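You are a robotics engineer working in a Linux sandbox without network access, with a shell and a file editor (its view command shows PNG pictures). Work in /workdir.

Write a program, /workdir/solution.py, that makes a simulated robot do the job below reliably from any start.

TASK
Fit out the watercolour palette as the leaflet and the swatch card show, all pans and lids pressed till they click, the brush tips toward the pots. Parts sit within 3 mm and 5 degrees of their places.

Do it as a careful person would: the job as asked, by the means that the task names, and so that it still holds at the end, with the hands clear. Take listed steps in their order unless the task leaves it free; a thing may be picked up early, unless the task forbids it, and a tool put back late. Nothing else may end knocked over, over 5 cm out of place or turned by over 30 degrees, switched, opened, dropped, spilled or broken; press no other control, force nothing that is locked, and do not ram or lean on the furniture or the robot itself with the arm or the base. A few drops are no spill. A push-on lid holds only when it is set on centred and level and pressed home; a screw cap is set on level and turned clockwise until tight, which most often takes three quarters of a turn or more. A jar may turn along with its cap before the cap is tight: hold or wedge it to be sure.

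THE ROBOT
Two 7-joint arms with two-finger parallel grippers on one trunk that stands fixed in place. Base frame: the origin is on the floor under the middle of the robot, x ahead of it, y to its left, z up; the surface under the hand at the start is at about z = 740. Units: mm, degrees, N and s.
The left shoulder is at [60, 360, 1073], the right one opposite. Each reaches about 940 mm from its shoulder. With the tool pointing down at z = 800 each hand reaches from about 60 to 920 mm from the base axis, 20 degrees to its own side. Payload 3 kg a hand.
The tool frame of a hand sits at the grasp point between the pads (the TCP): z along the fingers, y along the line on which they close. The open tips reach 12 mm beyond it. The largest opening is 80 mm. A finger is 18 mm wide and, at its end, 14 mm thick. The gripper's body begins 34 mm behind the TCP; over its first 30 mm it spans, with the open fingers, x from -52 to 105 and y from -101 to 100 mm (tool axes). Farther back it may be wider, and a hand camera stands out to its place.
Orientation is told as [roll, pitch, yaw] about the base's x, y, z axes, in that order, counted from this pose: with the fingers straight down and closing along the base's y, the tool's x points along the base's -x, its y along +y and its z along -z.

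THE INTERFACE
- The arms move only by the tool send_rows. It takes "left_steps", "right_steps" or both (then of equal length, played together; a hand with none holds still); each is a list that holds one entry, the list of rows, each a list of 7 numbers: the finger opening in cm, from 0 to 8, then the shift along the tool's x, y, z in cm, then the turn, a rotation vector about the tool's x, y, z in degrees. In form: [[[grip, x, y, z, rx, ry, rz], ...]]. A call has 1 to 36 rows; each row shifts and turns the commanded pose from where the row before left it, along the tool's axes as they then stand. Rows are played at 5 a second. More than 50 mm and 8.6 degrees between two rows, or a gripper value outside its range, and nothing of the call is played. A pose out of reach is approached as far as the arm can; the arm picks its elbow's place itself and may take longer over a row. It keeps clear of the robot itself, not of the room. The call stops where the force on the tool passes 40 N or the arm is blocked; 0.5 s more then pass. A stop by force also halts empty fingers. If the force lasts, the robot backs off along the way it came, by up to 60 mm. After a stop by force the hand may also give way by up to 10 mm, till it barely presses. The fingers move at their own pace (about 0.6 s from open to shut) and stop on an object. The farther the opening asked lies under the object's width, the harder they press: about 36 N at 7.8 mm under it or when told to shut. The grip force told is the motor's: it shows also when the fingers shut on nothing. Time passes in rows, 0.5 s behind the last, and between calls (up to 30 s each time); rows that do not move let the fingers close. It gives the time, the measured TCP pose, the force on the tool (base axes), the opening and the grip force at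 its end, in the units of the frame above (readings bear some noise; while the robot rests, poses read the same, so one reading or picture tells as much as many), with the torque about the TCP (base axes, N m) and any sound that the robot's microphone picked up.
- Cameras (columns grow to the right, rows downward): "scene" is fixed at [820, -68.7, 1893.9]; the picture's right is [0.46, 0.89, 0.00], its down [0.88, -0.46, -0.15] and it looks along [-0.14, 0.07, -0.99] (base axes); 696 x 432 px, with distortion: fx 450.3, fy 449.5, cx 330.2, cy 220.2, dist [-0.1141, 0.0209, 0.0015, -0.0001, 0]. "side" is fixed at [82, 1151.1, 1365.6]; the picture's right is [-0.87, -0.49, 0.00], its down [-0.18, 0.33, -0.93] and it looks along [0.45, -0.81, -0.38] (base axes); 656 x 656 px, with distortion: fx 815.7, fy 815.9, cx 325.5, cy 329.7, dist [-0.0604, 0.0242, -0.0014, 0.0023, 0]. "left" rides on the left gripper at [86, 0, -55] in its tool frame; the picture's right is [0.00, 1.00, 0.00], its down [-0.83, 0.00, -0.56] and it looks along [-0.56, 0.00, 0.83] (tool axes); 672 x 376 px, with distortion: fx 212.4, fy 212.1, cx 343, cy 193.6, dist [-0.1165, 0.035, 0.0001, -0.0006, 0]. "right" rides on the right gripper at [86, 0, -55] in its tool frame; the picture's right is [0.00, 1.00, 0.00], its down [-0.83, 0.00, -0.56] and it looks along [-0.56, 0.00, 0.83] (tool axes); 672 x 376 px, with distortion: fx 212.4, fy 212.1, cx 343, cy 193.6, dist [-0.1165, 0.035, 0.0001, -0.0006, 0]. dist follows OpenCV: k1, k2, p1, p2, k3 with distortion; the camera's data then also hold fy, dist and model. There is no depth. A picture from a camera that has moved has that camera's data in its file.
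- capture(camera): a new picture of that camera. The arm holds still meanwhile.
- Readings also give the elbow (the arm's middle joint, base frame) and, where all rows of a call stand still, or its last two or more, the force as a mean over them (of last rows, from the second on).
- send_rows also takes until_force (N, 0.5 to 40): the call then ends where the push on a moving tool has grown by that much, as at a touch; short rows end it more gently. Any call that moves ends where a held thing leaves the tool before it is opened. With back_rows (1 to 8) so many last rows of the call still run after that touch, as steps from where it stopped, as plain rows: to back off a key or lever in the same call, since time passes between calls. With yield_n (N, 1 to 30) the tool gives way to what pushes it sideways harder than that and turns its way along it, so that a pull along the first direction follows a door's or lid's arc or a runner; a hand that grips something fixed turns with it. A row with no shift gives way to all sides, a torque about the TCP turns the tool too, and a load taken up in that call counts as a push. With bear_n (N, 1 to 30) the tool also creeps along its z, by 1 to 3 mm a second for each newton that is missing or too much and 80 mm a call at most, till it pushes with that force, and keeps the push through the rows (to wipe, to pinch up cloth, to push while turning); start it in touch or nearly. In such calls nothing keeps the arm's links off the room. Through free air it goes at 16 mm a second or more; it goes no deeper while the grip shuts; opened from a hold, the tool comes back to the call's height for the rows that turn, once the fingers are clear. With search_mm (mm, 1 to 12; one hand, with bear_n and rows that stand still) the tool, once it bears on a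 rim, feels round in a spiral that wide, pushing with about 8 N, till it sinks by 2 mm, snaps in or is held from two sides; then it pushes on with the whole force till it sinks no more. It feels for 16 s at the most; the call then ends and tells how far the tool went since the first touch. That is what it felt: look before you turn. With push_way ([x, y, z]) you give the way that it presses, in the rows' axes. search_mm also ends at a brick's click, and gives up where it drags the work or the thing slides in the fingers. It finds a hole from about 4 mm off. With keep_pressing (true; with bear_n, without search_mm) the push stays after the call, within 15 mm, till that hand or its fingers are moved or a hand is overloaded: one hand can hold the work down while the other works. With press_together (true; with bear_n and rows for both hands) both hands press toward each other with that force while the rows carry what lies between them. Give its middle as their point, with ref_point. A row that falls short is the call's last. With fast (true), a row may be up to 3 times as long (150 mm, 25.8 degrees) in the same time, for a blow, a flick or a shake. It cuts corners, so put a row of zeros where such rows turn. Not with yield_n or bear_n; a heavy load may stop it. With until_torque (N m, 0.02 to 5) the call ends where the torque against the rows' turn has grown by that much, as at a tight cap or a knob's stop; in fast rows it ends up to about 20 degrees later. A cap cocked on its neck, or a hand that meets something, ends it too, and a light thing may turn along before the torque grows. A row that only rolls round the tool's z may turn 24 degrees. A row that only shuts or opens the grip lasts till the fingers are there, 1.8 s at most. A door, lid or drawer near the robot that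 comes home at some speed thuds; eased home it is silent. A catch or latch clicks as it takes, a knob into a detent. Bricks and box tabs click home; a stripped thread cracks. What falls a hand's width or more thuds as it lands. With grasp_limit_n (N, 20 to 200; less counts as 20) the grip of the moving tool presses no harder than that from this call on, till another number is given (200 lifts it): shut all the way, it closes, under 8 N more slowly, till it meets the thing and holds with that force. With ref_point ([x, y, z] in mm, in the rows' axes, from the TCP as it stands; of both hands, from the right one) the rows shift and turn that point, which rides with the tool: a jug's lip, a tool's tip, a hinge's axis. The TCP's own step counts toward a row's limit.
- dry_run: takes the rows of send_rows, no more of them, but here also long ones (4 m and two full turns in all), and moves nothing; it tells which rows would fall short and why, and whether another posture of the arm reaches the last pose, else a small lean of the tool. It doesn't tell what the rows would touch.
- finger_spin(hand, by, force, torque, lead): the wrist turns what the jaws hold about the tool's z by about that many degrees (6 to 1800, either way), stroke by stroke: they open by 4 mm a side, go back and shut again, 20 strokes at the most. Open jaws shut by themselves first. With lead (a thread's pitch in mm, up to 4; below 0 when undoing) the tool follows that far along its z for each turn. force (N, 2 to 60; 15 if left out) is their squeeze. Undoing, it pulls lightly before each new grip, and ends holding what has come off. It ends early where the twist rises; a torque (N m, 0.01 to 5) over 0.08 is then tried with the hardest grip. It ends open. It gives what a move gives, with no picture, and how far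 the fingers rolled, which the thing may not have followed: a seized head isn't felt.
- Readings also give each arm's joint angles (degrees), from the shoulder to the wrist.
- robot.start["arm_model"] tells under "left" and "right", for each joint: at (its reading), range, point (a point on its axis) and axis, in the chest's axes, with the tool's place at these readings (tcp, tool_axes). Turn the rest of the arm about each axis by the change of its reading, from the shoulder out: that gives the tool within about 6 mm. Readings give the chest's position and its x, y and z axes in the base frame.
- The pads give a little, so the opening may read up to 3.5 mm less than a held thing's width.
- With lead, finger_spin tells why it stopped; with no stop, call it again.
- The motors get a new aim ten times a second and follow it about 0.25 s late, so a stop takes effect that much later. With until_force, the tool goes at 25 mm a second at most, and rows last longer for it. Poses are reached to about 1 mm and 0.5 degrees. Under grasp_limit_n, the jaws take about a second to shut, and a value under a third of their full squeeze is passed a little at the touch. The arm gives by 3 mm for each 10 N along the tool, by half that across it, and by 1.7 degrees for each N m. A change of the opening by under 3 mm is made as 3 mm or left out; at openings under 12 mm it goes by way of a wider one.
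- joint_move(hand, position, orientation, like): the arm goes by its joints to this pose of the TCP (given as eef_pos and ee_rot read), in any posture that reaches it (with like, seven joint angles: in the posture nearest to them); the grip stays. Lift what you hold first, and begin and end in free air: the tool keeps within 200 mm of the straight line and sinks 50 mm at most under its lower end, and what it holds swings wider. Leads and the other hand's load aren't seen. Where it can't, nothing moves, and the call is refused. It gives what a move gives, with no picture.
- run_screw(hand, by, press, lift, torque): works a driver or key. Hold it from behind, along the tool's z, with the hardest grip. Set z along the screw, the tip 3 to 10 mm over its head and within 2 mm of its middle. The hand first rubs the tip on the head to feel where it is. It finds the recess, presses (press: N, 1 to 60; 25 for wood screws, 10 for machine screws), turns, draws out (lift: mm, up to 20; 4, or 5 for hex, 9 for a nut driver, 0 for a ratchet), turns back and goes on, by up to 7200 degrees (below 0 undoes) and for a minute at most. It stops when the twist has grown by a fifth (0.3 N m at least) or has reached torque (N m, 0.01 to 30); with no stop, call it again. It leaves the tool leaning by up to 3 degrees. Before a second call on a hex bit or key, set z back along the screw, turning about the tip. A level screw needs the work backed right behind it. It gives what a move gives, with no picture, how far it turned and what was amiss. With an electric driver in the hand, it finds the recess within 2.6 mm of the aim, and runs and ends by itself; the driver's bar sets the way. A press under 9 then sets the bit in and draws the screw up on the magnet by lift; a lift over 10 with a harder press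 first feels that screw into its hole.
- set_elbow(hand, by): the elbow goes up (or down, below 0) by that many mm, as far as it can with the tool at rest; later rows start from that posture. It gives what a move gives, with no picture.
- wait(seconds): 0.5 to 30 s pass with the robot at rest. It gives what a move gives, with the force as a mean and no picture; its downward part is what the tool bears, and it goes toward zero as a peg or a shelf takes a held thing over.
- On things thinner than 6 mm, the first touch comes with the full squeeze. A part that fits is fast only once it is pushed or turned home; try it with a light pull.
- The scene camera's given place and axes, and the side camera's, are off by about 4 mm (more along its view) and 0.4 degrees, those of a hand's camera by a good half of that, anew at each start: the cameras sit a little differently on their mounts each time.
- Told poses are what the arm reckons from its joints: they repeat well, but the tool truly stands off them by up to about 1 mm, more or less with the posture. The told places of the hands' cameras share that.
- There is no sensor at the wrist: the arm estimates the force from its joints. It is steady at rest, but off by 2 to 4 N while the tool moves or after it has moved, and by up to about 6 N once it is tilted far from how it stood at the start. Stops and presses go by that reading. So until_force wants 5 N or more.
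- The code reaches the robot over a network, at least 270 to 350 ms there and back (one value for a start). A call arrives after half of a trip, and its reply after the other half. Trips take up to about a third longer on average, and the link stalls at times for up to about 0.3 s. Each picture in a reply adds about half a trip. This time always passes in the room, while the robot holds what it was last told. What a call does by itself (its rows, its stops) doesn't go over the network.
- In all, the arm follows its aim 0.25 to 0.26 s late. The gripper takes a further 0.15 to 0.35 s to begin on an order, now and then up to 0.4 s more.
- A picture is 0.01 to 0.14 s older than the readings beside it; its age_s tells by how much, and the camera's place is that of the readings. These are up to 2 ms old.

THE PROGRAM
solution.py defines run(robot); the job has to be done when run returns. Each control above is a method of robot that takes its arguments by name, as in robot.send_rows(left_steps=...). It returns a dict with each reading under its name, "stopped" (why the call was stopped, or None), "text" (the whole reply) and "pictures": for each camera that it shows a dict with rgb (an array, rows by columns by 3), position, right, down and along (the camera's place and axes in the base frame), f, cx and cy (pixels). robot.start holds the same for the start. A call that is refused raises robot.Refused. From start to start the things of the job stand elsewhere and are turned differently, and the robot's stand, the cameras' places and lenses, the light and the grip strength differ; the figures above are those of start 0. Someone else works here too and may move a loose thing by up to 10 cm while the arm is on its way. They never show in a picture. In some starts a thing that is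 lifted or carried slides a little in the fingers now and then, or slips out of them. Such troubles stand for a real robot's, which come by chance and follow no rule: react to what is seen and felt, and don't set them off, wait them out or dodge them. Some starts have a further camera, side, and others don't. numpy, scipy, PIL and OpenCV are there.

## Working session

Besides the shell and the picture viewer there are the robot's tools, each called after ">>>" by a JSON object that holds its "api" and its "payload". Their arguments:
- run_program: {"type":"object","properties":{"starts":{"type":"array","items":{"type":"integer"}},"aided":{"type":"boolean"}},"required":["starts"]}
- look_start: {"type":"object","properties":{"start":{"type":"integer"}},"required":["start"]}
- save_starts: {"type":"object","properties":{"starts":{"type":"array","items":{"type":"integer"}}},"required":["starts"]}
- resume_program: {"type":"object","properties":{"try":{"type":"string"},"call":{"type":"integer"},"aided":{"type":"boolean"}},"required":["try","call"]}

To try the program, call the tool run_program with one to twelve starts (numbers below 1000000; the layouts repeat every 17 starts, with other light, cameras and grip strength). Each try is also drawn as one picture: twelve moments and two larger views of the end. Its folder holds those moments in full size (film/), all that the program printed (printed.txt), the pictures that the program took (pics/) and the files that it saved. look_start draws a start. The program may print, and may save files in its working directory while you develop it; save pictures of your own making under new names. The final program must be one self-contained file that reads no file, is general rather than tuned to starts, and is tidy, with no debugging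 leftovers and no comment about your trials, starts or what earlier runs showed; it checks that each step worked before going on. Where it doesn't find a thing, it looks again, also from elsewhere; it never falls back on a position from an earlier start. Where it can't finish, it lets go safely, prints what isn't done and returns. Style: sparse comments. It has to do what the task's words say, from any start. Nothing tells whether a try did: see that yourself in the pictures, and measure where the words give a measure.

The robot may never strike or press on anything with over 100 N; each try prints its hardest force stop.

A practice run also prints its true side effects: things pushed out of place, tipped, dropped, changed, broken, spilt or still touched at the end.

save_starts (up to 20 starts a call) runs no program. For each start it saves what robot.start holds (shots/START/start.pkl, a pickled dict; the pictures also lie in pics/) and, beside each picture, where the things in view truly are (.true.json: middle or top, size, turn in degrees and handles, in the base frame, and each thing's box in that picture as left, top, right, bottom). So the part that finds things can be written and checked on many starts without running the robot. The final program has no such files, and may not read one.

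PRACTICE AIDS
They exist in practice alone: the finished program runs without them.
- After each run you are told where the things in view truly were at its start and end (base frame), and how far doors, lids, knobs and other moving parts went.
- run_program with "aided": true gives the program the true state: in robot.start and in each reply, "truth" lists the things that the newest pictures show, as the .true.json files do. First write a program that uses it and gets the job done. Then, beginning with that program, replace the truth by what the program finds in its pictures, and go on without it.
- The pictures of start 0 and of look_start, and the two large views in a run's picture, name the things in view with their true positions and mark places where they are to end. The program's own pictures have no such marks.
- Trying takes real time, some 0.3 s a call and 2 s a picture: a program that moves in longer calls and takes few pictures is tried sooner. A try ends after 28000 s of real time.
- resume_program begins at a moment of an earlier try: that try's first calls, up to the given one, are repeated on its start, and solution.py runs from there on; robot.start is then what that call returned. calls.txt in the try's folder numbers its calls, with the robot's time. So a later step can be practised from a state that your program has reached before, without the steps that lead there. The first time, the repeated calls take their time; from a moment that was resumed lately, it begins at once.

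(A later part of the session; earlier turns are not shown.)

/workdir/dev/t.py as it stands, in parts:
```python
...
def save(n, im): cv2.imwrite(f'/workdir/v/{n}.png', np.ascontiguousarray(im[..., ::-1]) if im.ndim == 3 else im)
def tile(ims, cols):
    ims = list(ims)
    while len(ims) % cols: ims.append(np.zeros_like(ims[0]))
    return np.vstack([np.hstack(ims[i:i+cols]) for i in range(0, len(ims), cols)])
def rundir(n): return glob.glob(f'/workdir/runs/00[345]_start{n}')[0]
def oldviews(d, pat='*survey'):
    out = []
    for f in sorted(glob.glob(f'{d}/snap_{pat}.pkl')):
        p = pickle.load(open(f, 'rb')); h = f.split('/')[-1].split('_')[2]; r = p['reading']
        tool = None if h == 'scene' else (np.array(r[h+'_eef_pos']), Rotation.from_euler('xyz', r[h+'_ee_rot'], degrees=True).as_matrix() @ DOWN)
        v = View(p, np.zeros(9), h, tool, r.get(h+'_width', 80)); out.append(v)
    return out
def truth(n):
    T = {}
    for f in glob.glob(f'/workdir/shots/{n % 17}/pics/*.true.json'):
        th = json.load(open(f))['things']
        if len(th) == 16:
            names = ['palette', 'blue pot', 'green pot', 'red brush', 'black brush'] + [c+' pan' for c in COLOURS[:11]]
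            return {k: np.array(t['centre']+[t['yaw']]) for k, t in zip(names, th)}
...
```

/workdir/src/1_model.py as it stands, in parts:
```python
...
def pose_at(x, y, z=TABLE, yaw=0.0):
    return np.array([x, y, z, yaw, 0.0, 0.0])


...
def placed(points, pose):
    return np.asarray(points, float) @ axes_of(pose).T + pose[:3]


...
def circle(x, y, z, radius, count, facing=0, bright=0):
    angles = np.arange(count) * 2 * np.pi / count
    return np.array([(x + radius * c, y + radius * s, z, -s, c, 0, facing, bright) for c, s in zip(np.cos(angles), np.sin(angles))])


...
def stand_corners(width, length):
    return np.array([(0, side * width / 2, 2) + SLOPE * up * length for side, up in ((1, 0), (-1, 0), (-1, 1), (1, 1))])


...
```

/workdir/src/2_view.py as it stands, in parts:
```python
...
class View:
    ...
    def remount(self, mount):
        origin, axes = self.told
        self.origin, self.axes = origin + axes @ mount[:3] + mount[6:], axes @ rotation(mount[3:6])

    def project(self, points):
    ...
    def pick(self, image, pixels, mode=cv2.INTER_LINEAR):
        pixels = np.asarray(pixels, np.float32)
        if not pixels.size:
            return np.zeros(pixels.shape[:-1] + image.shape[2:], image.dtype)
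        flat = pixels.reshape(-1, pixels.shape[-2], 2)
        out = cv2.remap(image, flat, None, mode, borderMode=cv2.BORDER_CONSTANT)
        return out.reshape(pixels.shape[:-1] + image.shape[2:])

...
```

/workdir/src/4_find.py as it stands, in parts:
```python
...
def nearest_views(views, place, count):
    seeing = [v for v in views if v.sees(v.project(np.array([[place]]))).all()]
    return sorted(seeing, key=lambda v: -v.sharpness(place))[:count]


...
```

```bash
cd /workdir; cat src/4_find.py dev/t.py dev/base.py
```

```text
LOW, HIGH = (290, -630), (1000, 630)


def turned_support(plan, outline, yaw):
    return plan.support(outline[:, :3] @ turn(yaw).T, outline[:, 3:6] @ turn(yaw).T)


def best_turn(scores, yaws):
    best, which = None, None
    for yaw, score in zip(yaws, scores):
        best, which = (score, np.full(score.shape, yaw, np.float32)) if best is None else (np.maximum(best, score), np.where(score > best, yaw, which))
    return best, which


def peaks(score, least, apart, most):
    score = np.array(score, np.float32)
    cells = []
    while len(cells) < most and score.max() > least:
        cells.append(np.unravel_index(score.argmax(), score.shape))
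        cv2.circle(score, (int(cells[-1][1]), int(cells[-1][0])), apart, least - 1, -1)
    return cells


def find_palette(views):
    plan = Map(views, LOW, HIGH, TABLE + 13, 3.0)
    yaws = np.arange(0, 180, 2.0)
    plate = rectangle(0, 0, 0, 286, 181, 3)
    score, yaw = best_turn((turned_support(plan, plate, a) for a in yaws), yaws)
    fits = [fit(views, OUTLINES['palette'], pose_at(*plan.grid[cell][:2], TABLE, yaw[cell] + half), (5, 5, 0, 2, 0, 0), (3, 3, 1.2))
            for cell in peaks(score, 0.1, 10, 2) for half in (0, 180)]
    return max(fits, key=lambda f: f[1], default=(None, 0))


def contrast_pairs(name):
    """Pairs of points in a stand's face, the first paler than the second: those above each other, those side by side."""
    width, length = STANDS[name]
    above = [((y, up + 6 * way), (y, up - 8 * way)) for y in np.linspace(-0.46, 0.46, 9) * width for up, way in ((0, 1), (length, -1))]
    beside = [((s * (width / 2 - 5), up), (s * (width / 2 + 8), up)) for s in (-1, 1) for up in np.linspace(0.1, 0.9, 6) * length]
    if name == 'card':
        swatches = {c: (37.8 * (2.5 - i % 6), 104 - 61 * (i // 6)) for i, c in enumerate(COLOURS)}
        above += [((y, up + 27 * way), (y, up + 12 * way)) for y, up in swatches.values() for way in (-1, 1)]
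        beside += 2 * [(swatches[a], swatches[b]) for a, b in (('pink', 'red'), ('pink', 'purple'), ('beige', 'green'),
                                                              ('beige', 'brown'), ('grey', 'brown'), ('grey', 'black'))]
    return [pairs[..., :1] * [0, 1, 0] + pairs[..., 1:] * SLOPE + 2 * UP for pairs in (np.array(above), np.array(beside))]


def find_stand(views, name):
    step, rim = 5.0, 56
    xs, ys = np.arange(700 - step * rim, 1080 + step * rim, step), np.arange(-500 - step * rim, 700 + step * rim, step)
    groups = contrast_pairs(name)
    whites = [np.where(v.free, cv2.GaussianBlur(v.log.min(2), (0, 0), 0.8), np.nan) for v in views]
    layers = {}
    for z in np.unique(np.vstack(groups)[..., 2]):
        grid = np.stack(np.meshgrid(xs, ys, [TABLE + z], indexing='ij'), -1)[:, :, 0]
        pixels = [v.project(grid) for v in views]
        layers[z] = np.stack([np.where(v.sees(p), v.pick(w, p), np.nan) for v, w, p in zip(views, whites, pixels)])

    def seen(point):
        i, j = np.rint(point[:2] / step).astype(int) + rim
        return layers[point[2]][:, i:i + len(xs) - 2 * rim, j:j + len(ys) - 2 * rim]

    def contrast(yaw):
        means = [np.mean([np.nansum(np.clip(seen(a) - seen(b), -0.12, 0.12), 0) for a, b in pairs @ turn(yaw).T], 0) for pairs in groups]
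        return np.min(means, 0) + np.mean(means, 0) / 2

    yaws = np.arange(-40, 41, 2.0)
    score, yaw = best_turn(map(contrast, yaws), yaws)
    outline = polygon(stand_corners(*STANDS[name]), 6, 0, 1)
    by_hand = [v for v in views if v.hand]
    fits = [fit(by_hand, outline, pose_at(xs[i + rim], ys[j + rim], TABLE, yaw[i, j]), (5, 5, 0, 2, 0, 0), (9, 12, 2))
            for i, j in peaks(score, 0, 8, 6)]
    global DBG; DBG = [f[1] for f in fits]
    return max(fits, key=lambda f: f[1], default=(None, 0))


def nearest_views(views, place, count):
    seeing = [v for v in views if v.sees(v.project(np.array([[place]]))).all()]
    return sorted(seeing, key=lambda v: -v.sharpness(place))[:count]


def closed_support(plan, pieces, yaw=0.0):
    """High only where every piece of an outline has its edge."""
    supports = np.stack([turned_support(plan, piece, yaw) for piece in pieces])
    return (supports.min(0) + supports.mean(0)) / 2


def candidates(views, kind, plan, foot):
    if kind == 'pan':
        corners = [(-9.4, -14.4, 0), (9.4, -14.4, 0), (9.4, 14.4, 0), (-9.4, 14.4, 0)]
        sides = [edge(corners[i - 1], corners[i], 1) for i in range(4)]
        yaws = np.arange(0, 180, 7.5)
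        score, yaw = best_turn((closed_support(plan, sides, a) for a in yaws), yaws)
    else:
        score = closed_support(plan, np.split(circle(0, 0, 0, 22.3 if kind == 'lid' else 19, 120), 4))
        yaw = np.zeros_like(score)
    found = []
    for support, place, cell in plan.peaks(score, 0.08, 16, 45 if kind == 'pan' else 10):
        near = nearest_views(views, place, 4)
        if near:
            pose, share = fit(near, OUTLINES[kind], pose_at(*place[:2], foot, yaw[cell]), (2, 2, 0, 5 * (kind == 'pan'), 0, 0))
            found.append((support, share, pose))
    return found


import sys, glob, pickle, json, time
sys.path.insert(0, '/workdir/dev')
for _f in sorted(glob.glob('/workdir/src/[0-9]*.py')): exec(compile(open(_f).read(), _f, 'exec'))
def save(n, im): cv2.imwrite(f'/workdir/v/{n}.png', np.ascontiguousarray(im[..., ::-1]) if im.ndim == 3 else im)
def tile(ims, cols):
    ims = list(ims)
    while len(ims) % cols: ims.append(np.zeros_like(ims[0]))
    return np.vstack([np.hstack(ims[i:i+cols]) for i in range(0, len(ims), cols)])
def rundir(n): return glob.glob(f'/workdir/runs/00[345]_start{n}')[0]
def oldviews(d, pat='*survey'):
    out = []
    for f in sorted(glob.glob(f'{d}/snap_{pat}.pkl')):
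        p = pickle.load(open(f, 'rb')); h = f.split('/')[-1].split('_')[2]; r = p['reading']
        tool = None if h == 'scene' else (np.array(r[h+'_eef_pos']), Rotation.from_euler('xyz', r[h+'_ee_rot'], degrees=True).as_matrix() @ DOWN)
        v = View(p, np.zeros(9), h, tool, r.get(h+'_width', 80)); out.append(v)
    return out
def truth(n):
    T = {}
    for f in glob.glob(f'/workdir/shots/{n % 17}/pics/*.true.json'):
        th = json.load(open(f))['things']
        if len(th) == 16:
            names = ['palette', 'blue pot', 'green pot', 'red brush', 'black brush'] + [c+' pan' for c in COLOURS[:11]]
            return {k: np.array(t['centre']+[t['yaw']]) for k, t in zip(names, th)}
def top(im): return np.ascontiguousarray(im[::-1, ::-1])
def unlog(c): return np.clip(np.exp(c)-14, 0, 255).astype(np.uint8)
def overlay(view, items, f=2, crop=None):
    im = cv2.resize(view.rgb, None, fx=f, fy=f, interpolation=cv2.INTER_CUBIC)
    allp = []
    for outline, pose in items:
        t = Trace(view, outline, pose, 3); w = t.nearest(t.shifts(pose), 1.5)[1] if len(t.rows) else []
        for (u, v), k in zip(t.pixels, w):
            cv2.circle(im, (int(((u+.5)*f-.5)*16), int(((v+.5)*f-.5)*16)), 14, (0, 255, 0) if k > .4 else (255, 0, 255), -1, cv2.LINE_AA, 4); allp.append((u, v))
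    if crop:
        c = (np.mean(allp, 0) if allp else np.array([336, 188]))*f
        im = cv2.getRectSubPix(im, (crop, crop), tuple(map(float, c)))
    return top(im)
C0 = np.array([-0.68,0.42,0.17,-0.06,-0.23,-0.15,0,0,0]); np.set_printoptions(suppress=True,linewidth=170,precision=2)
def fitshape(groups, make, g0, gspread, mount=None, mspread=np.zeros(6), rounds=3, pspread=(3,3,0,3,0,0)):
    """groups: list of (views, pose); make(g) -> outline. Fits geometry g, poses, mount."""
    n = len(g0); mount = C0 if mount is None else mount
    vals = np.concatenate([g0, mount] + [p for _, p in groups]).astype(float)
    spread = np.concatenate([gspread, mspread] + [pspread]*len(groups)); prior = vals.copy()
    for r in range(rounds):
        o = make(vals[:n]); tr = []
        for k, (vs, _) in enumerate(groups):
            for v in vs:
                v.remount(vals[n:n+6]); t = Trace(v, np.c_[o, np.arange(len(o))], vals[n+6+6*k:n+12+6*k], 4); t.k = k; tr.append(t)
        def sh(x):
            o = make(x[:n]); out = []
            for t in tr:
                t.view.remount(x[n:n+6]); t.points = o[t.outline[:, 7].astype(int), :3]; out.append(t.shifts(x[n+6+6*t.k:n+12+6*t.k]))
            return out
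        vals = settle(tr, sh, vals, prior, spread)
    s = sh(vals); fitshape.res = [(t, t.nearest(a, 1.5)[0]-a, t.nearest(a, 1.5)[1]) for t, a in zip(tr, s)]
    print('geom', np.round(vals[:n], 2), 'mount', np.round(vals[n:n+6], 2), 'q', np.round(np.mean(np.concatenate([r[2] for r in fitshape.res])), 3))
    return vals[:n], vals[n:n+6], vals[n+6:].reshape(-1, 6)
def rect(x,y,z,w,l,n1,n2,facing=0):
    c=[np.array((x+i*w/2,y+j*l/2,z)) for i,j in ((-1,-1),(1,-1),(1,1),(-1,1))]
    return np.vstack([edge(c[i-1],c[i],np.linalg.norm(c[i]-c[i-1])/(n2,n1)[i%2],facing) for i in range(4)])
def orth(v, pose, xs, ys, z, res=0.1):
    X, Y = np.meshgrid(np.arange(*xs, res), np.arange(*ys, res)[::-1])
    im = v.pick(v.rgb, v.project(placed(np.stack([X, Y, 0*X+z], -1), pose)), cv2.INTER_CUBIC).copy()
    for u in range(int(xs[0]), int(xs[1])+1):
        if u % 5 == 0: cv2.line(im, (int((u-xs[0])/res), 0), (int((u-xs[0])/res), 8 if u % 10 else 20), (255, 0, 0))
    for u in range(int(ys[0]), int(ys[1])+1):
        if u % 5 == 0: cv2.line(im, (0, int((ys[1]-u)/res)), (8 if u % 10 else 20, int((ys[1]-u)/res)), (255, 0, 0))
    return im
def startviews(n):
    s = pickle.load(open(f'/workdir/shots/{n}/start.pkl', 'rb')); out = []
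    for h in HANDS:
        out.append(View(s['pictures'][h], np.zeros(9), h, (np.array(s[h+'_eef_pos']), Rotation.from_euler('xyz', s[h+'_ee_rot'], degrees=True).as_matrix() @ DOWN)))
    return out
def rectify(views, pose, w, L, res=0.5, pad=10):
    Y, S_ = np.meshgrid(np.arange(w/2+pad, -w/2-pad, -res), np.arange(L+pad, -pad, -res))
    P = placed(np.stack([0*Y, Y, 0*Y+2], -1)+S_[..., None]*SLOPE, pose); acc = 0; ws = 1e-9
    nrm = turn(pose[3]) @ [-np.cos(.5), 0, np.sin(.5)]
    for v in views:
        px = v.project(P); d = v.origin-P; k = (v.focal[0]*np.maximum(d@nrm, 0)/(d**2).sum(-1))**6*v.sees(px)
        acc = acc+v.pick(v.image, px, cv2.INTER_CUBIC)*k[..., None]; ws = ws+k
    return np.clip(acc/ws[..., None], 0, 255).astype(np.uint8)
import numpy as np, cv2, pickle, os, sys
from scipy.spatial.transform import Rotation as Rot
DOWN = np.diag([-1.0, 1.0, -1.0])
def rot_of(rpy): return Rot.from_euler('xyz', rpy, degrees=True).as_matrix() @ DOWN
def rpy_of(R): return Rot.from_matrix(R @ DOWN).as_euler('xyz', degrees=True)
def yawR(yaw, lean=0.0):
    return Rot.from_euler('z', yaw, degrees=True).as_matrix() @ Rot.from_euler('y', -lean, degrees=True).as_matrix() @ DOWN
def project(pic, P):
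    P = np.asarray(P, float)
    d = P - np.asarray(pic['position'])
    x = d @ np.asarray(pic['right']); y = d @ np.asarray(pic['down']); z = d @ np.asarray(pic['along'])
    x = x / z; y = y / z
    k1, k2, p1, p2, k3 = pic.get('dist', [0]*5)
    r2 = x*x + y*y; s = 1 + k1*r2 + k2*r2*r2 + k3*r2**3
    u = x*s + 2*p1*x*y + p2*(r2 + 2*x*x); v = y*s + p1*(r2 + 2*y*y) + 2*p2*x*y
    return np.stack([pic['f']*u + pic['cx'], pic.get('fy', pic['f'])*v + pic['cy']], -1)
def ray(pic, uv):
    K = np.array([[pic['f'], 0, pic['cx']], [0, pic.get('fy', pic['f']), pic['cy']], [0, 0, 1]])
    q = cv2.undistortPointsIter(np.asarray(uv, float).reshape(-1, 1, 2), K, np.asarray(pic['dist'], float), None, None, (3, 50, 1e-9)).reshape(-1, 2)
    return q[:, :1]*np.asarray(pic['right']) + q[:, 1:]*np.asarray(pic['down']) + np.asarray(pic['along'])
def onplane(pic, uv, z):
    d = ray(pic, uv); o = np.asarray(pic['position'])
    return o + d*((z - o[2])/d[:, 2:])
class Rig:
    def __init__(s, robot):
        s.r = robot; s.last = robot.start; s.grip = {h: robot.start[h+'_width'] for h in ('left', 'right')}; s.n = 0
    def pose(s, h): return np.array(s.last[h+'_eef_pos'], float), rot_of(s.last[h+'_ee_rot'])
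    def rows(s, p0, R0, p1, R1, g, step=45, ang=8):
        rv = Rot.from_matrix(R0.T @ R1).as_rotvec()
        n = max(1, int(np.ceil(max(np.linalg.norm(p1-p0)/step, np.degrees(np.linalg.norm(rv))/ang))))
        out = []; R = R0
        for i in range(n):
            out.append([g/10, *(R.T @ (p1-p0)/n/10), *np.degrees(rv/n)]); R = R @ Rot.from_rotvec(rv/n).as_matrix()
        return [[float(x) for x in r] for r in out]
    def go(s, h, p, R=None, g=None, step=45, hold=1, **kw):
        p0, R0 = s.pose(h)
        if R is None: R = R0
        if g is not None: s.grip[h] = g
        rows = s.rows(p0, R0, np.array(p, float), R, s.grip[h], step) + [[s.grip[h]/10, 0, 0, 0, 0, 0, 0]]*hold
        while rows:
            s.last = s.r.send_rows(**{h+'_steps': [rows[:36]]}, **kw); rows = rows[36:]
            if s.last['stopped']: print('STOPPED', s.last['stopped']); break
        p1, R1 = s.pose(h)
        print(h, 'go', np.round(p, 1), 'err', np.round(p1-p, 1), np.round(np.degrees(Rot.from_matrix(R1 @ R.T).as_rotvec()), 1), 'F', s.last[h+'_contact_force'], 'w', s.last[h+'_width'], 't', s.last['clock'], list(s.last.get('pictures', {})))
        return s.last
    def snap(s, cam, tag=''):
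        r = s.r.capture(camera=cam); pic = r['pictures'][cam]
        d = dict(pic); d['reading'] = {k: v for k, v in s.last.items() if k not in ('pictures', 'arm_model')}; d['reply'] = {k: v for k, v in r.items() if k != 'pictures'}
        pickle.dump(d, open(f'snap_{s.n:03d}_{cam}_{tag}.pkl', 'wb')); s.n += 1
        return pic
class Rig2(Rig):
    def __init__(s, robot):
        super().__init__(robot); s.cmd = {h: s.pose(h) for h in ('left', 'right')}
    def go(s, h, p=None, R=None, g=None, step=45, hold=0, tag=None, **kw):
        p0, R0 = s.cmd[h]
        if R is None: R = R0
        if p is None: p = p0
        if g is not None: s.grip[h] = g
        p = np.array(p, float)
        rows = s.rows(p0, R0, p, R, s.grip[h], step) + [[s.grip[h]/10, 0, 0, 0, 0, 0, 0]]*hold
        while rows:
            s.last = s.r.send_rows(**{h+'_steps': [rows[:36]]}, **kw); rows = rows[36:]
            if s.last['stopped']: break
        p1, R1 = s.pose(h)
        s.cmd[h] = (p1, R) if s.last['stopped'] or 'bear_n' in kw else (p, R) if 'until_force' in kw or tag == 'step' else ((p+p1)/2 if np.abs(p-p1).max() < 2 else p1, R)
        extra = [l for l in s.last['text'].split('\n') if not l.startswith(('left', 'right', 'clock', 'chest', 'stops so'))]
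        if tag or extra: print(tag, 'z %.1f' % p1[2], 'err', np.round(p1-p, 1), 'F', s.last[h+'_contact_force'], 'w', s.last[h+'_width'], s.last[h+'_finger_force'], [e[:260] for e in extra], 't', s.last['clock'])
        return s.last
```

View /workdir/start0/pics/000_scene.png

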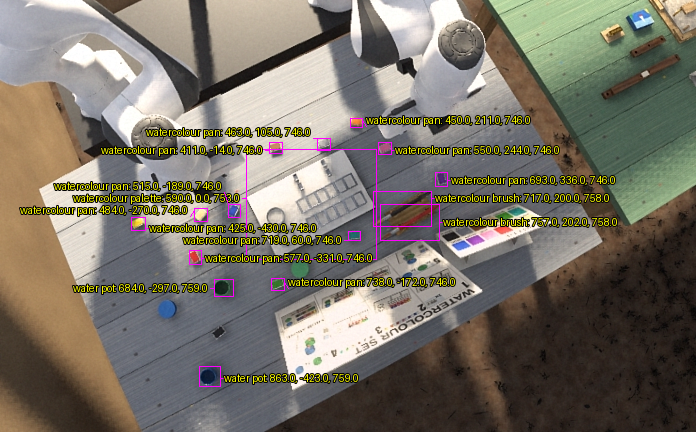

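```bash
cd /workdir; ls runs/003_start0 runs/009_start0 | head -120; python - <<'E'
import pickle,numpy as np
np.set_printoptions(suppress=True,linewidth=170,precision=1)
T=pickle.load(open('dev/truth.pkl','rb'))
for k,v in T[0].items(): print(k,v)
s=pickle.load(open('shots/0/start.pkl','rb')); print(s.keys()); print(s['arm_model']['right'])
E
```

```text
runs/003_start0:
calls.txt
film
film.png
pics
printed.txt
snap_000_left_survey.pkl
snap_001_right_survey.pkl
snap_002_left_survey.pkl
snap_003_right_survey.pkl
snap_004_left_survey.pkl
snap_005_right_survey.pkl
snap_006_left_survey.pkl
snap_007_right_survey.pkl
snap_008_left_survey.pkl
snap_009_right_survey.pkl
snap_010_left_survey.pkl
snap_011_right_survey.pkl
snap_012_left_f30.pkl
snap_013_right_f30.pkl
snap_014_scene_clear.pkl
solution.py

runs/009_start0:
calls.txt
film
film.png
log.txt
pics
printed.txt
snap_000_right_pre.pkl
snap_001_right_held.pkl
snap_002_right_hover.pkl
snap_003_right_hover.pkl
snap_004_right_in.pkl
snap_005_right_after.pkl
snap_006_right_pre.pkl
snap_007_right_held.pkl
snap_008_right_hover.pkl
snap_009_right_hover.pkl
snap_010_right_in.pkl
snap_011_right_after.pkl
snap_012_right_pre.pkl
snap_013_right_held.pkl
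snap_014_right_hover.pkl
snap_015_right_hover.pkl
snap_016_right_in.pkl
snap_017_right_after.pkl
snap_018_right_pre.pkl
snap_019_right_held.pkl
snap_020_right_hover.pkl
snap_021_right_hover.pkl
snap_022_right_in.pkl
snap_023_right_after.pkl
snap_024_left_pre.pkl
snap_025_left_held.pkl
snap_026_left_hover.pkl
snap_027_left_hover.pkl
snap_028_left_in.pkl
snap_029_left_after.pkl
snap_030_left_pre.pkl
snap_031_left_held.pkl
snap_032_left_hover.pkl
snap_033_left_hover.pkl
snap_034_left_in.pkl
snap_035_left_after.pkl
snap_036_left_end.pkl
snap_037_left_end.pkl
solution.py
palette [590.   0. 753. -90.]
blue pot [ 863. -423.  759.  -87.]
green pot [ 684. -297.  759. -107.]
red brush [757. 202. 758. -87.]
black brush [717. 200. 758. -87.]
yellow pan [ 425. -430.  746.    0.]
orange pan [450. 211. 746. 143.]
red pan [ 577. -331.  746.   92.]
pink pan [550. 244. 746.  -2.]
purple pan [693. 336. 746.  76.]
blue pan [ 515. -189.  746.   40.]
teal pan [719.  60. 746. 159.]
green pan [ 738. -172.  746.   -7.]
beige pan [ 484. -270.  746. -156.]
brown pan [411. -14. 746. 172.]
grey pan [463. 105. 746. 172.]
black pan [ 778.5 -359.2  746.    10.4]
blue lid [ 665.2 -453.2  746.     0. ]
green lid [ 731.2 -103.6  746.     0. ]
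dict_keys(['stopped', 'text', 'clock', 'left_eef_pos', 'left_ee_rot', 'left_contact_force', 'left_wrist_torque', 'left_width', 'left_finger_force', 'left_joint angles', 'left_elbow', 'right_eef_pos', 'right_ee_rot', 'right_contact_force', 'right_wrist_torque', 'right_width', 'right_finger_force', 'right_joint angles', 'right_elbow', 'chest position', 'chest axes', 'pictures', 'arm_model'])
{'at': [15.63, -7.23, 5.66, 141.71, 0.99, 45.43, 20.55], 'range': [[-164.0, 164.0], [-99.0, 99.0], [-164.0, 164.0], [6.0, 174.0], [-164.0, 164.0], [-33.0, 179.0], [-209.0, 119.0]], 'point': [[60.0, -360.0, 0.0], [60.0, -360.0, 0.0], [21.7, -370.7, 313.5], [97.9, -340.9, 323.8], [408.0, -223.2, 113.5], [408.0, -223.2, 113.5], [490.5, -192.3, 6.6]], 'axis': [[0.0, 0.0, 1.0], [-0.2694, 0.963, 0.0], [-0.1212, -0.0339, 0.9921], [-0.3623, 0.932, -0.0124], [0.6678, 0.2503, -0.701], [-0.351, 0.9364, -0.0001], [0.0011, 0.0003, -1.0]], 'slides': [False, False, False, False, False, False, False], 'tcp': [490.7, -192.3, -93.4], 'tool_axes': [[-1.0, 0.0, -0.0011], [0.0, 1.0, 0.0003], [0.0011, 0.0003, -1.0]]}
```

```bash
cd /workdir; cat > /tmp/a.py <<'E'
exec(open('/workdir/dev/t.py').read())
T=pickle.load(open('dev/truth.pkl','rb')); S=pickle.load(open('dev/stands.pkl','rb'))
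print(type(S), S[0])
ims=[]
col=dict(yellow=(230,210,0),orange=(255,140,0),red=(220,0,0),pink=(255,130,190),purple=(130,0,180),blue=(0,60,255),teal=(0,160,160),green=(0,170,0),beige=(210,190,140),brown=(120,70,20),grey=(130,130,130),black=(0,0,0))
k=0.38
def px(p): p=np.asarray(p); return np.stack([(640-p[...,1])*k,(1080-p[...,0])*k],-1).round().astype(np.int32)
for n in range(17):
    im=np.full((int(800*k),int(1280*k),3),245,np.uint8)
    for name,t in T[n].items():
        P=pose_at(t[0],t[1],740,t[3]); c=col.get(name.split()[0],(0,0,0))
        if name=='palette':
            cv2.polylines(im,[px(placed([(-145,-92,0),(145,-92,0),(145,92,0),(-145,92,0)],P))],True,(0,0,0))
            for u,v in WELLS.values(): cv2.circle(im,tuple(px(placed([u,v,0],P))),2,(0,0,0))
            for u,v in RINGS.values(): cv2.circle(im,tuple(px(placed([u,v,0],P))),8,(0,0,0))
        elif 'pan' in name: cv2.fillConvexPoly(im,px(placed([(-10,-15,0),(10,-15,0),(10,15,0),(-10,15,0)],P)),c)
        elif 'pot' in name: cv2.circle(im,tuple(px(P[:3])),8,c,2)
        elif 'lid' in name: cv2.circle(im,tuple(px(P[:3])),8,c,-1)
        else:
            a,b=px(placed([(-89,0,0),(89,0,0)],P)); cv2.line(im,tuple(a),tuple(b),c,3); cv2.circle(im,tuple(b),3,(0,200,200),-1)
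    for name in STANDS:
        P=S[n][name]; P=P[0] if isinstance(P,tuple) else P
        cv2.polylines(im,[px(placed(stand_corners(*STANDS[name]),P))],True,(200,100,0))
    for s in(-360,360): cv2.circle(im,tuple(px(np.array([60,s]))),int(785*k),(180,180,255))
    cv2.putText(im,str(n),(3,15),0,.5,(0,0,0)); im[:,-1]=0; im[-1]=0
    ims.append(im)
save('lay',tile(ims,4))
E
python /tmp/a.py
```

```text
<class 'dict'> {'leaflet': array([806.28,  -1.59, 740.  ,  -1.24,   0.  ,   0.  ]), 'card': array([833.55, 368.82, 740.  ,  -7.79,   0.  ,   0.  ])}
```

View /workdir/v/lay.png

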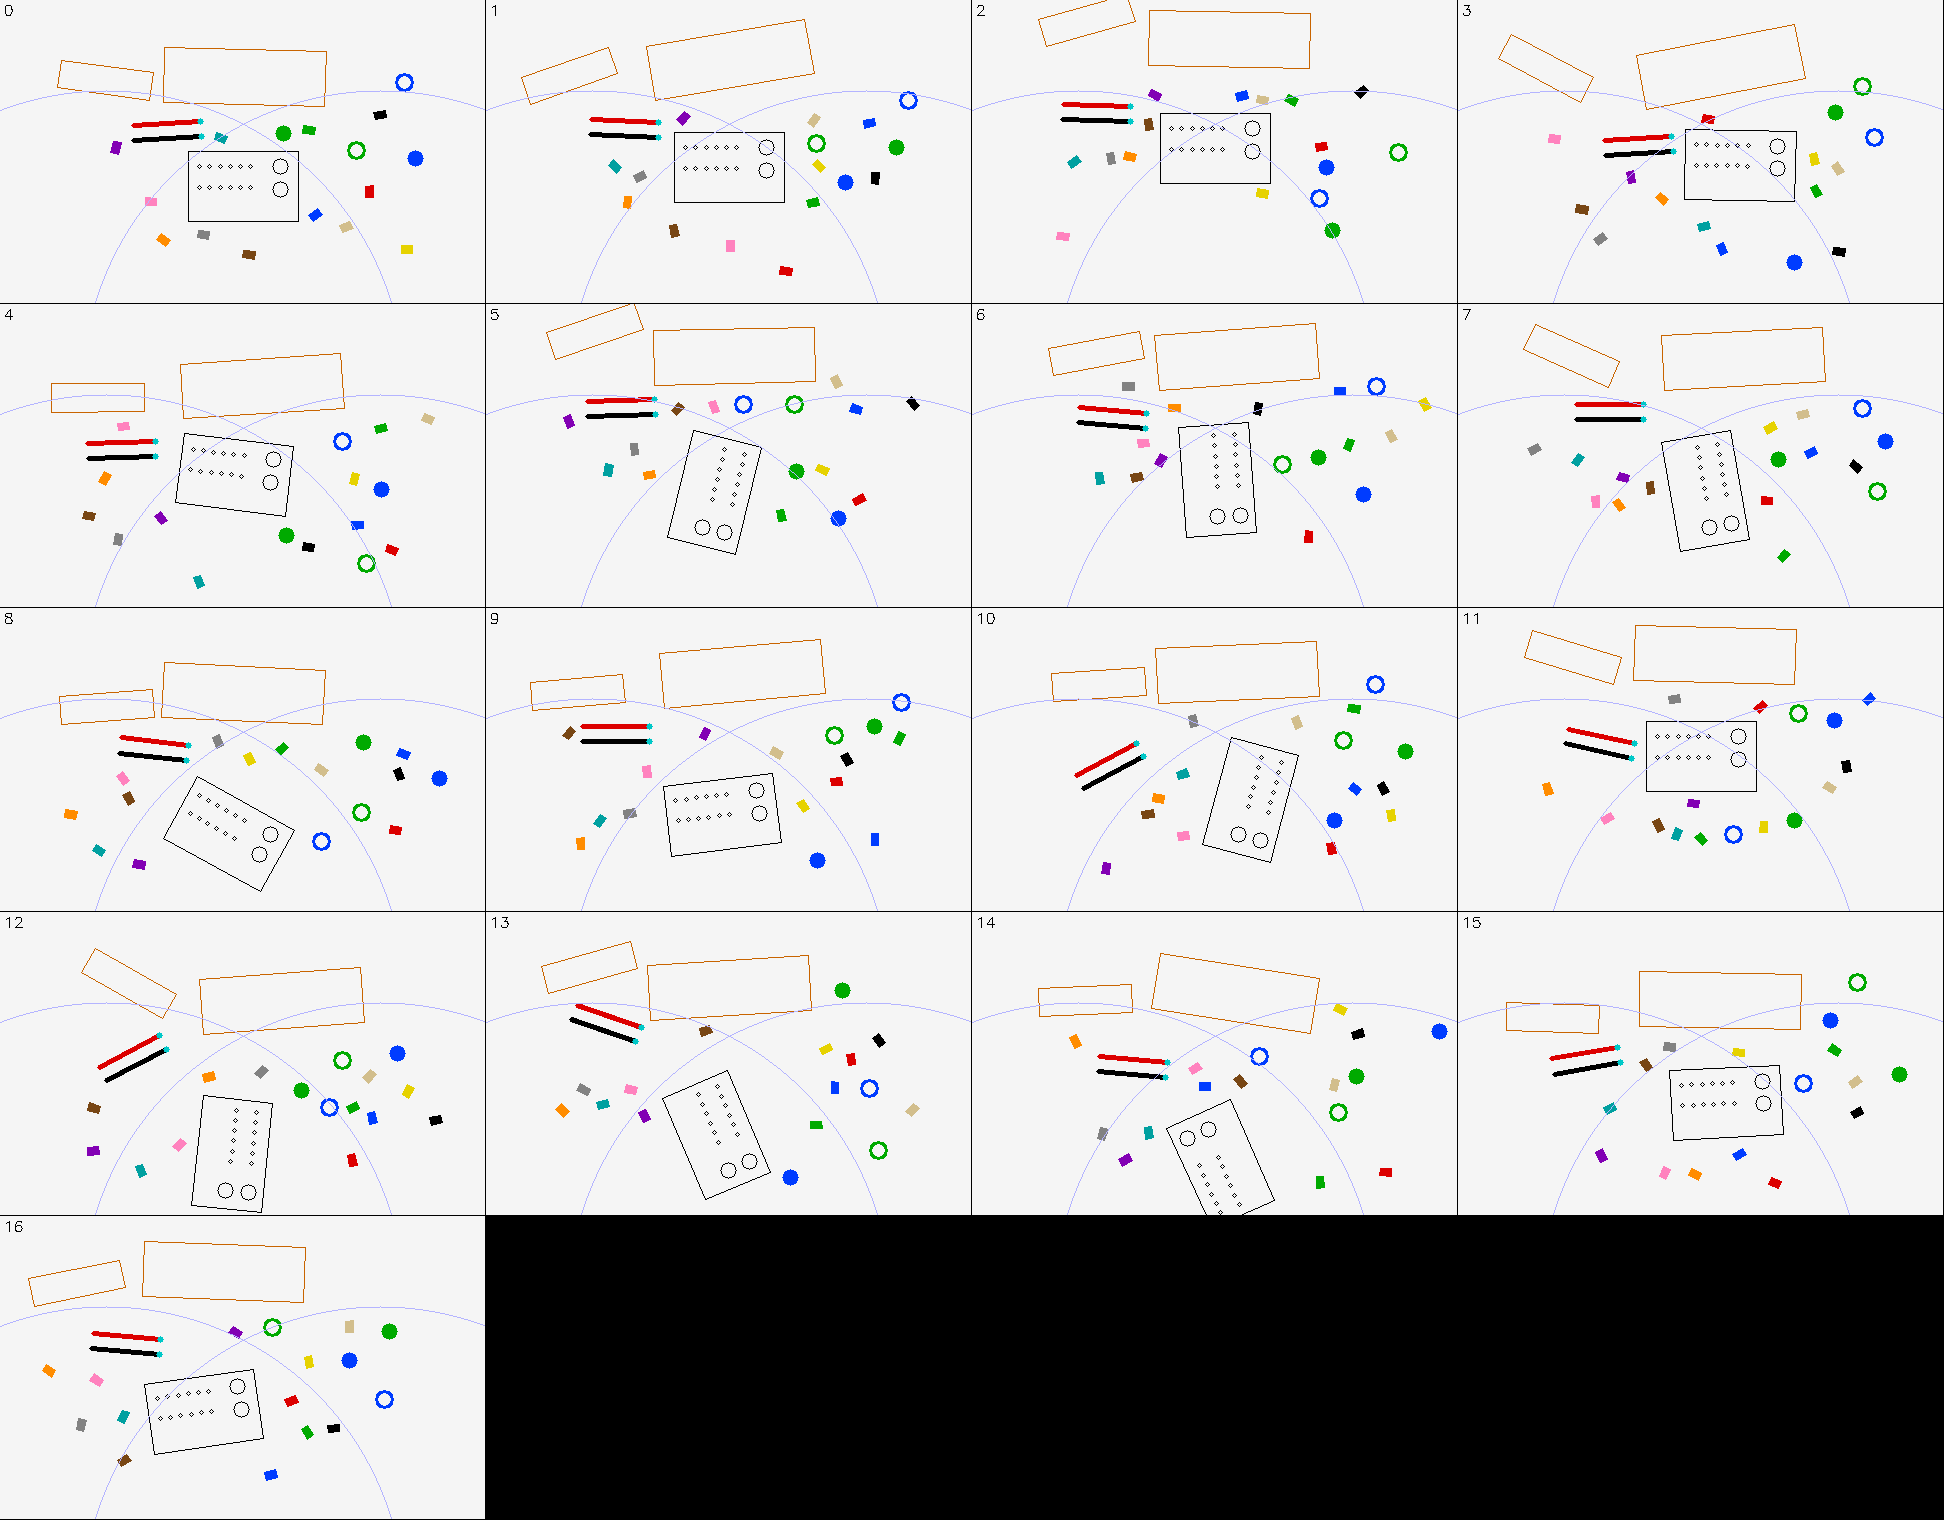

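```bash
cd /workdir; cat > /tmp/a.py <<'E'
exec(open('/workdir/dev/t.py').read())
T=pickle.load(open('dev/truth.pkl','rb')); C=pickle.load(open('dev/cal.pkl','rb'))
rows=[]
for n in range(17):
    vs=oldviews(rundir(n))
    for v in vs: v.remount(C[n][1][v.hand])
    r,b=T[n]['red brush'],T[n]['black brush']
    P=pose_at(*(r[:2]+b[:2])/2,753,r[3])
    near=nearest_views(vs,P[:3],3)
    X,Y=np.meshgrid(np.arange(-120,120,.8),np.arange(-55,55,.8)[::-1])
    G=placed(np.stack([X,Y,0*X+5],-1),P)
    ims=[near[0].pick(near[0].rgb,near[0].project(G),cv2.INTER_CUBIC)]
    for k in('blue pot','green pot'):
        p=T[n][k]; v=nearest_views(vs,p[:3],1)[0]
        c=v.project(p[:3]); ims.append(cv2.resize(cv2.getRectSubPix(np.ascontiguousarray(v.rgb),(69,69),tuple(map(float,c))),(138,138),interpolation=cv2.INTER_CUBIC))
    im=np.hstack(ims).copy(); cv2.putText(im,str(n),(3,15),0,.5,(255,255,0)); rows.append(im)
save('a',tile(rows,3))
E
python /tmp/a.py
```

```text
(no output)
```

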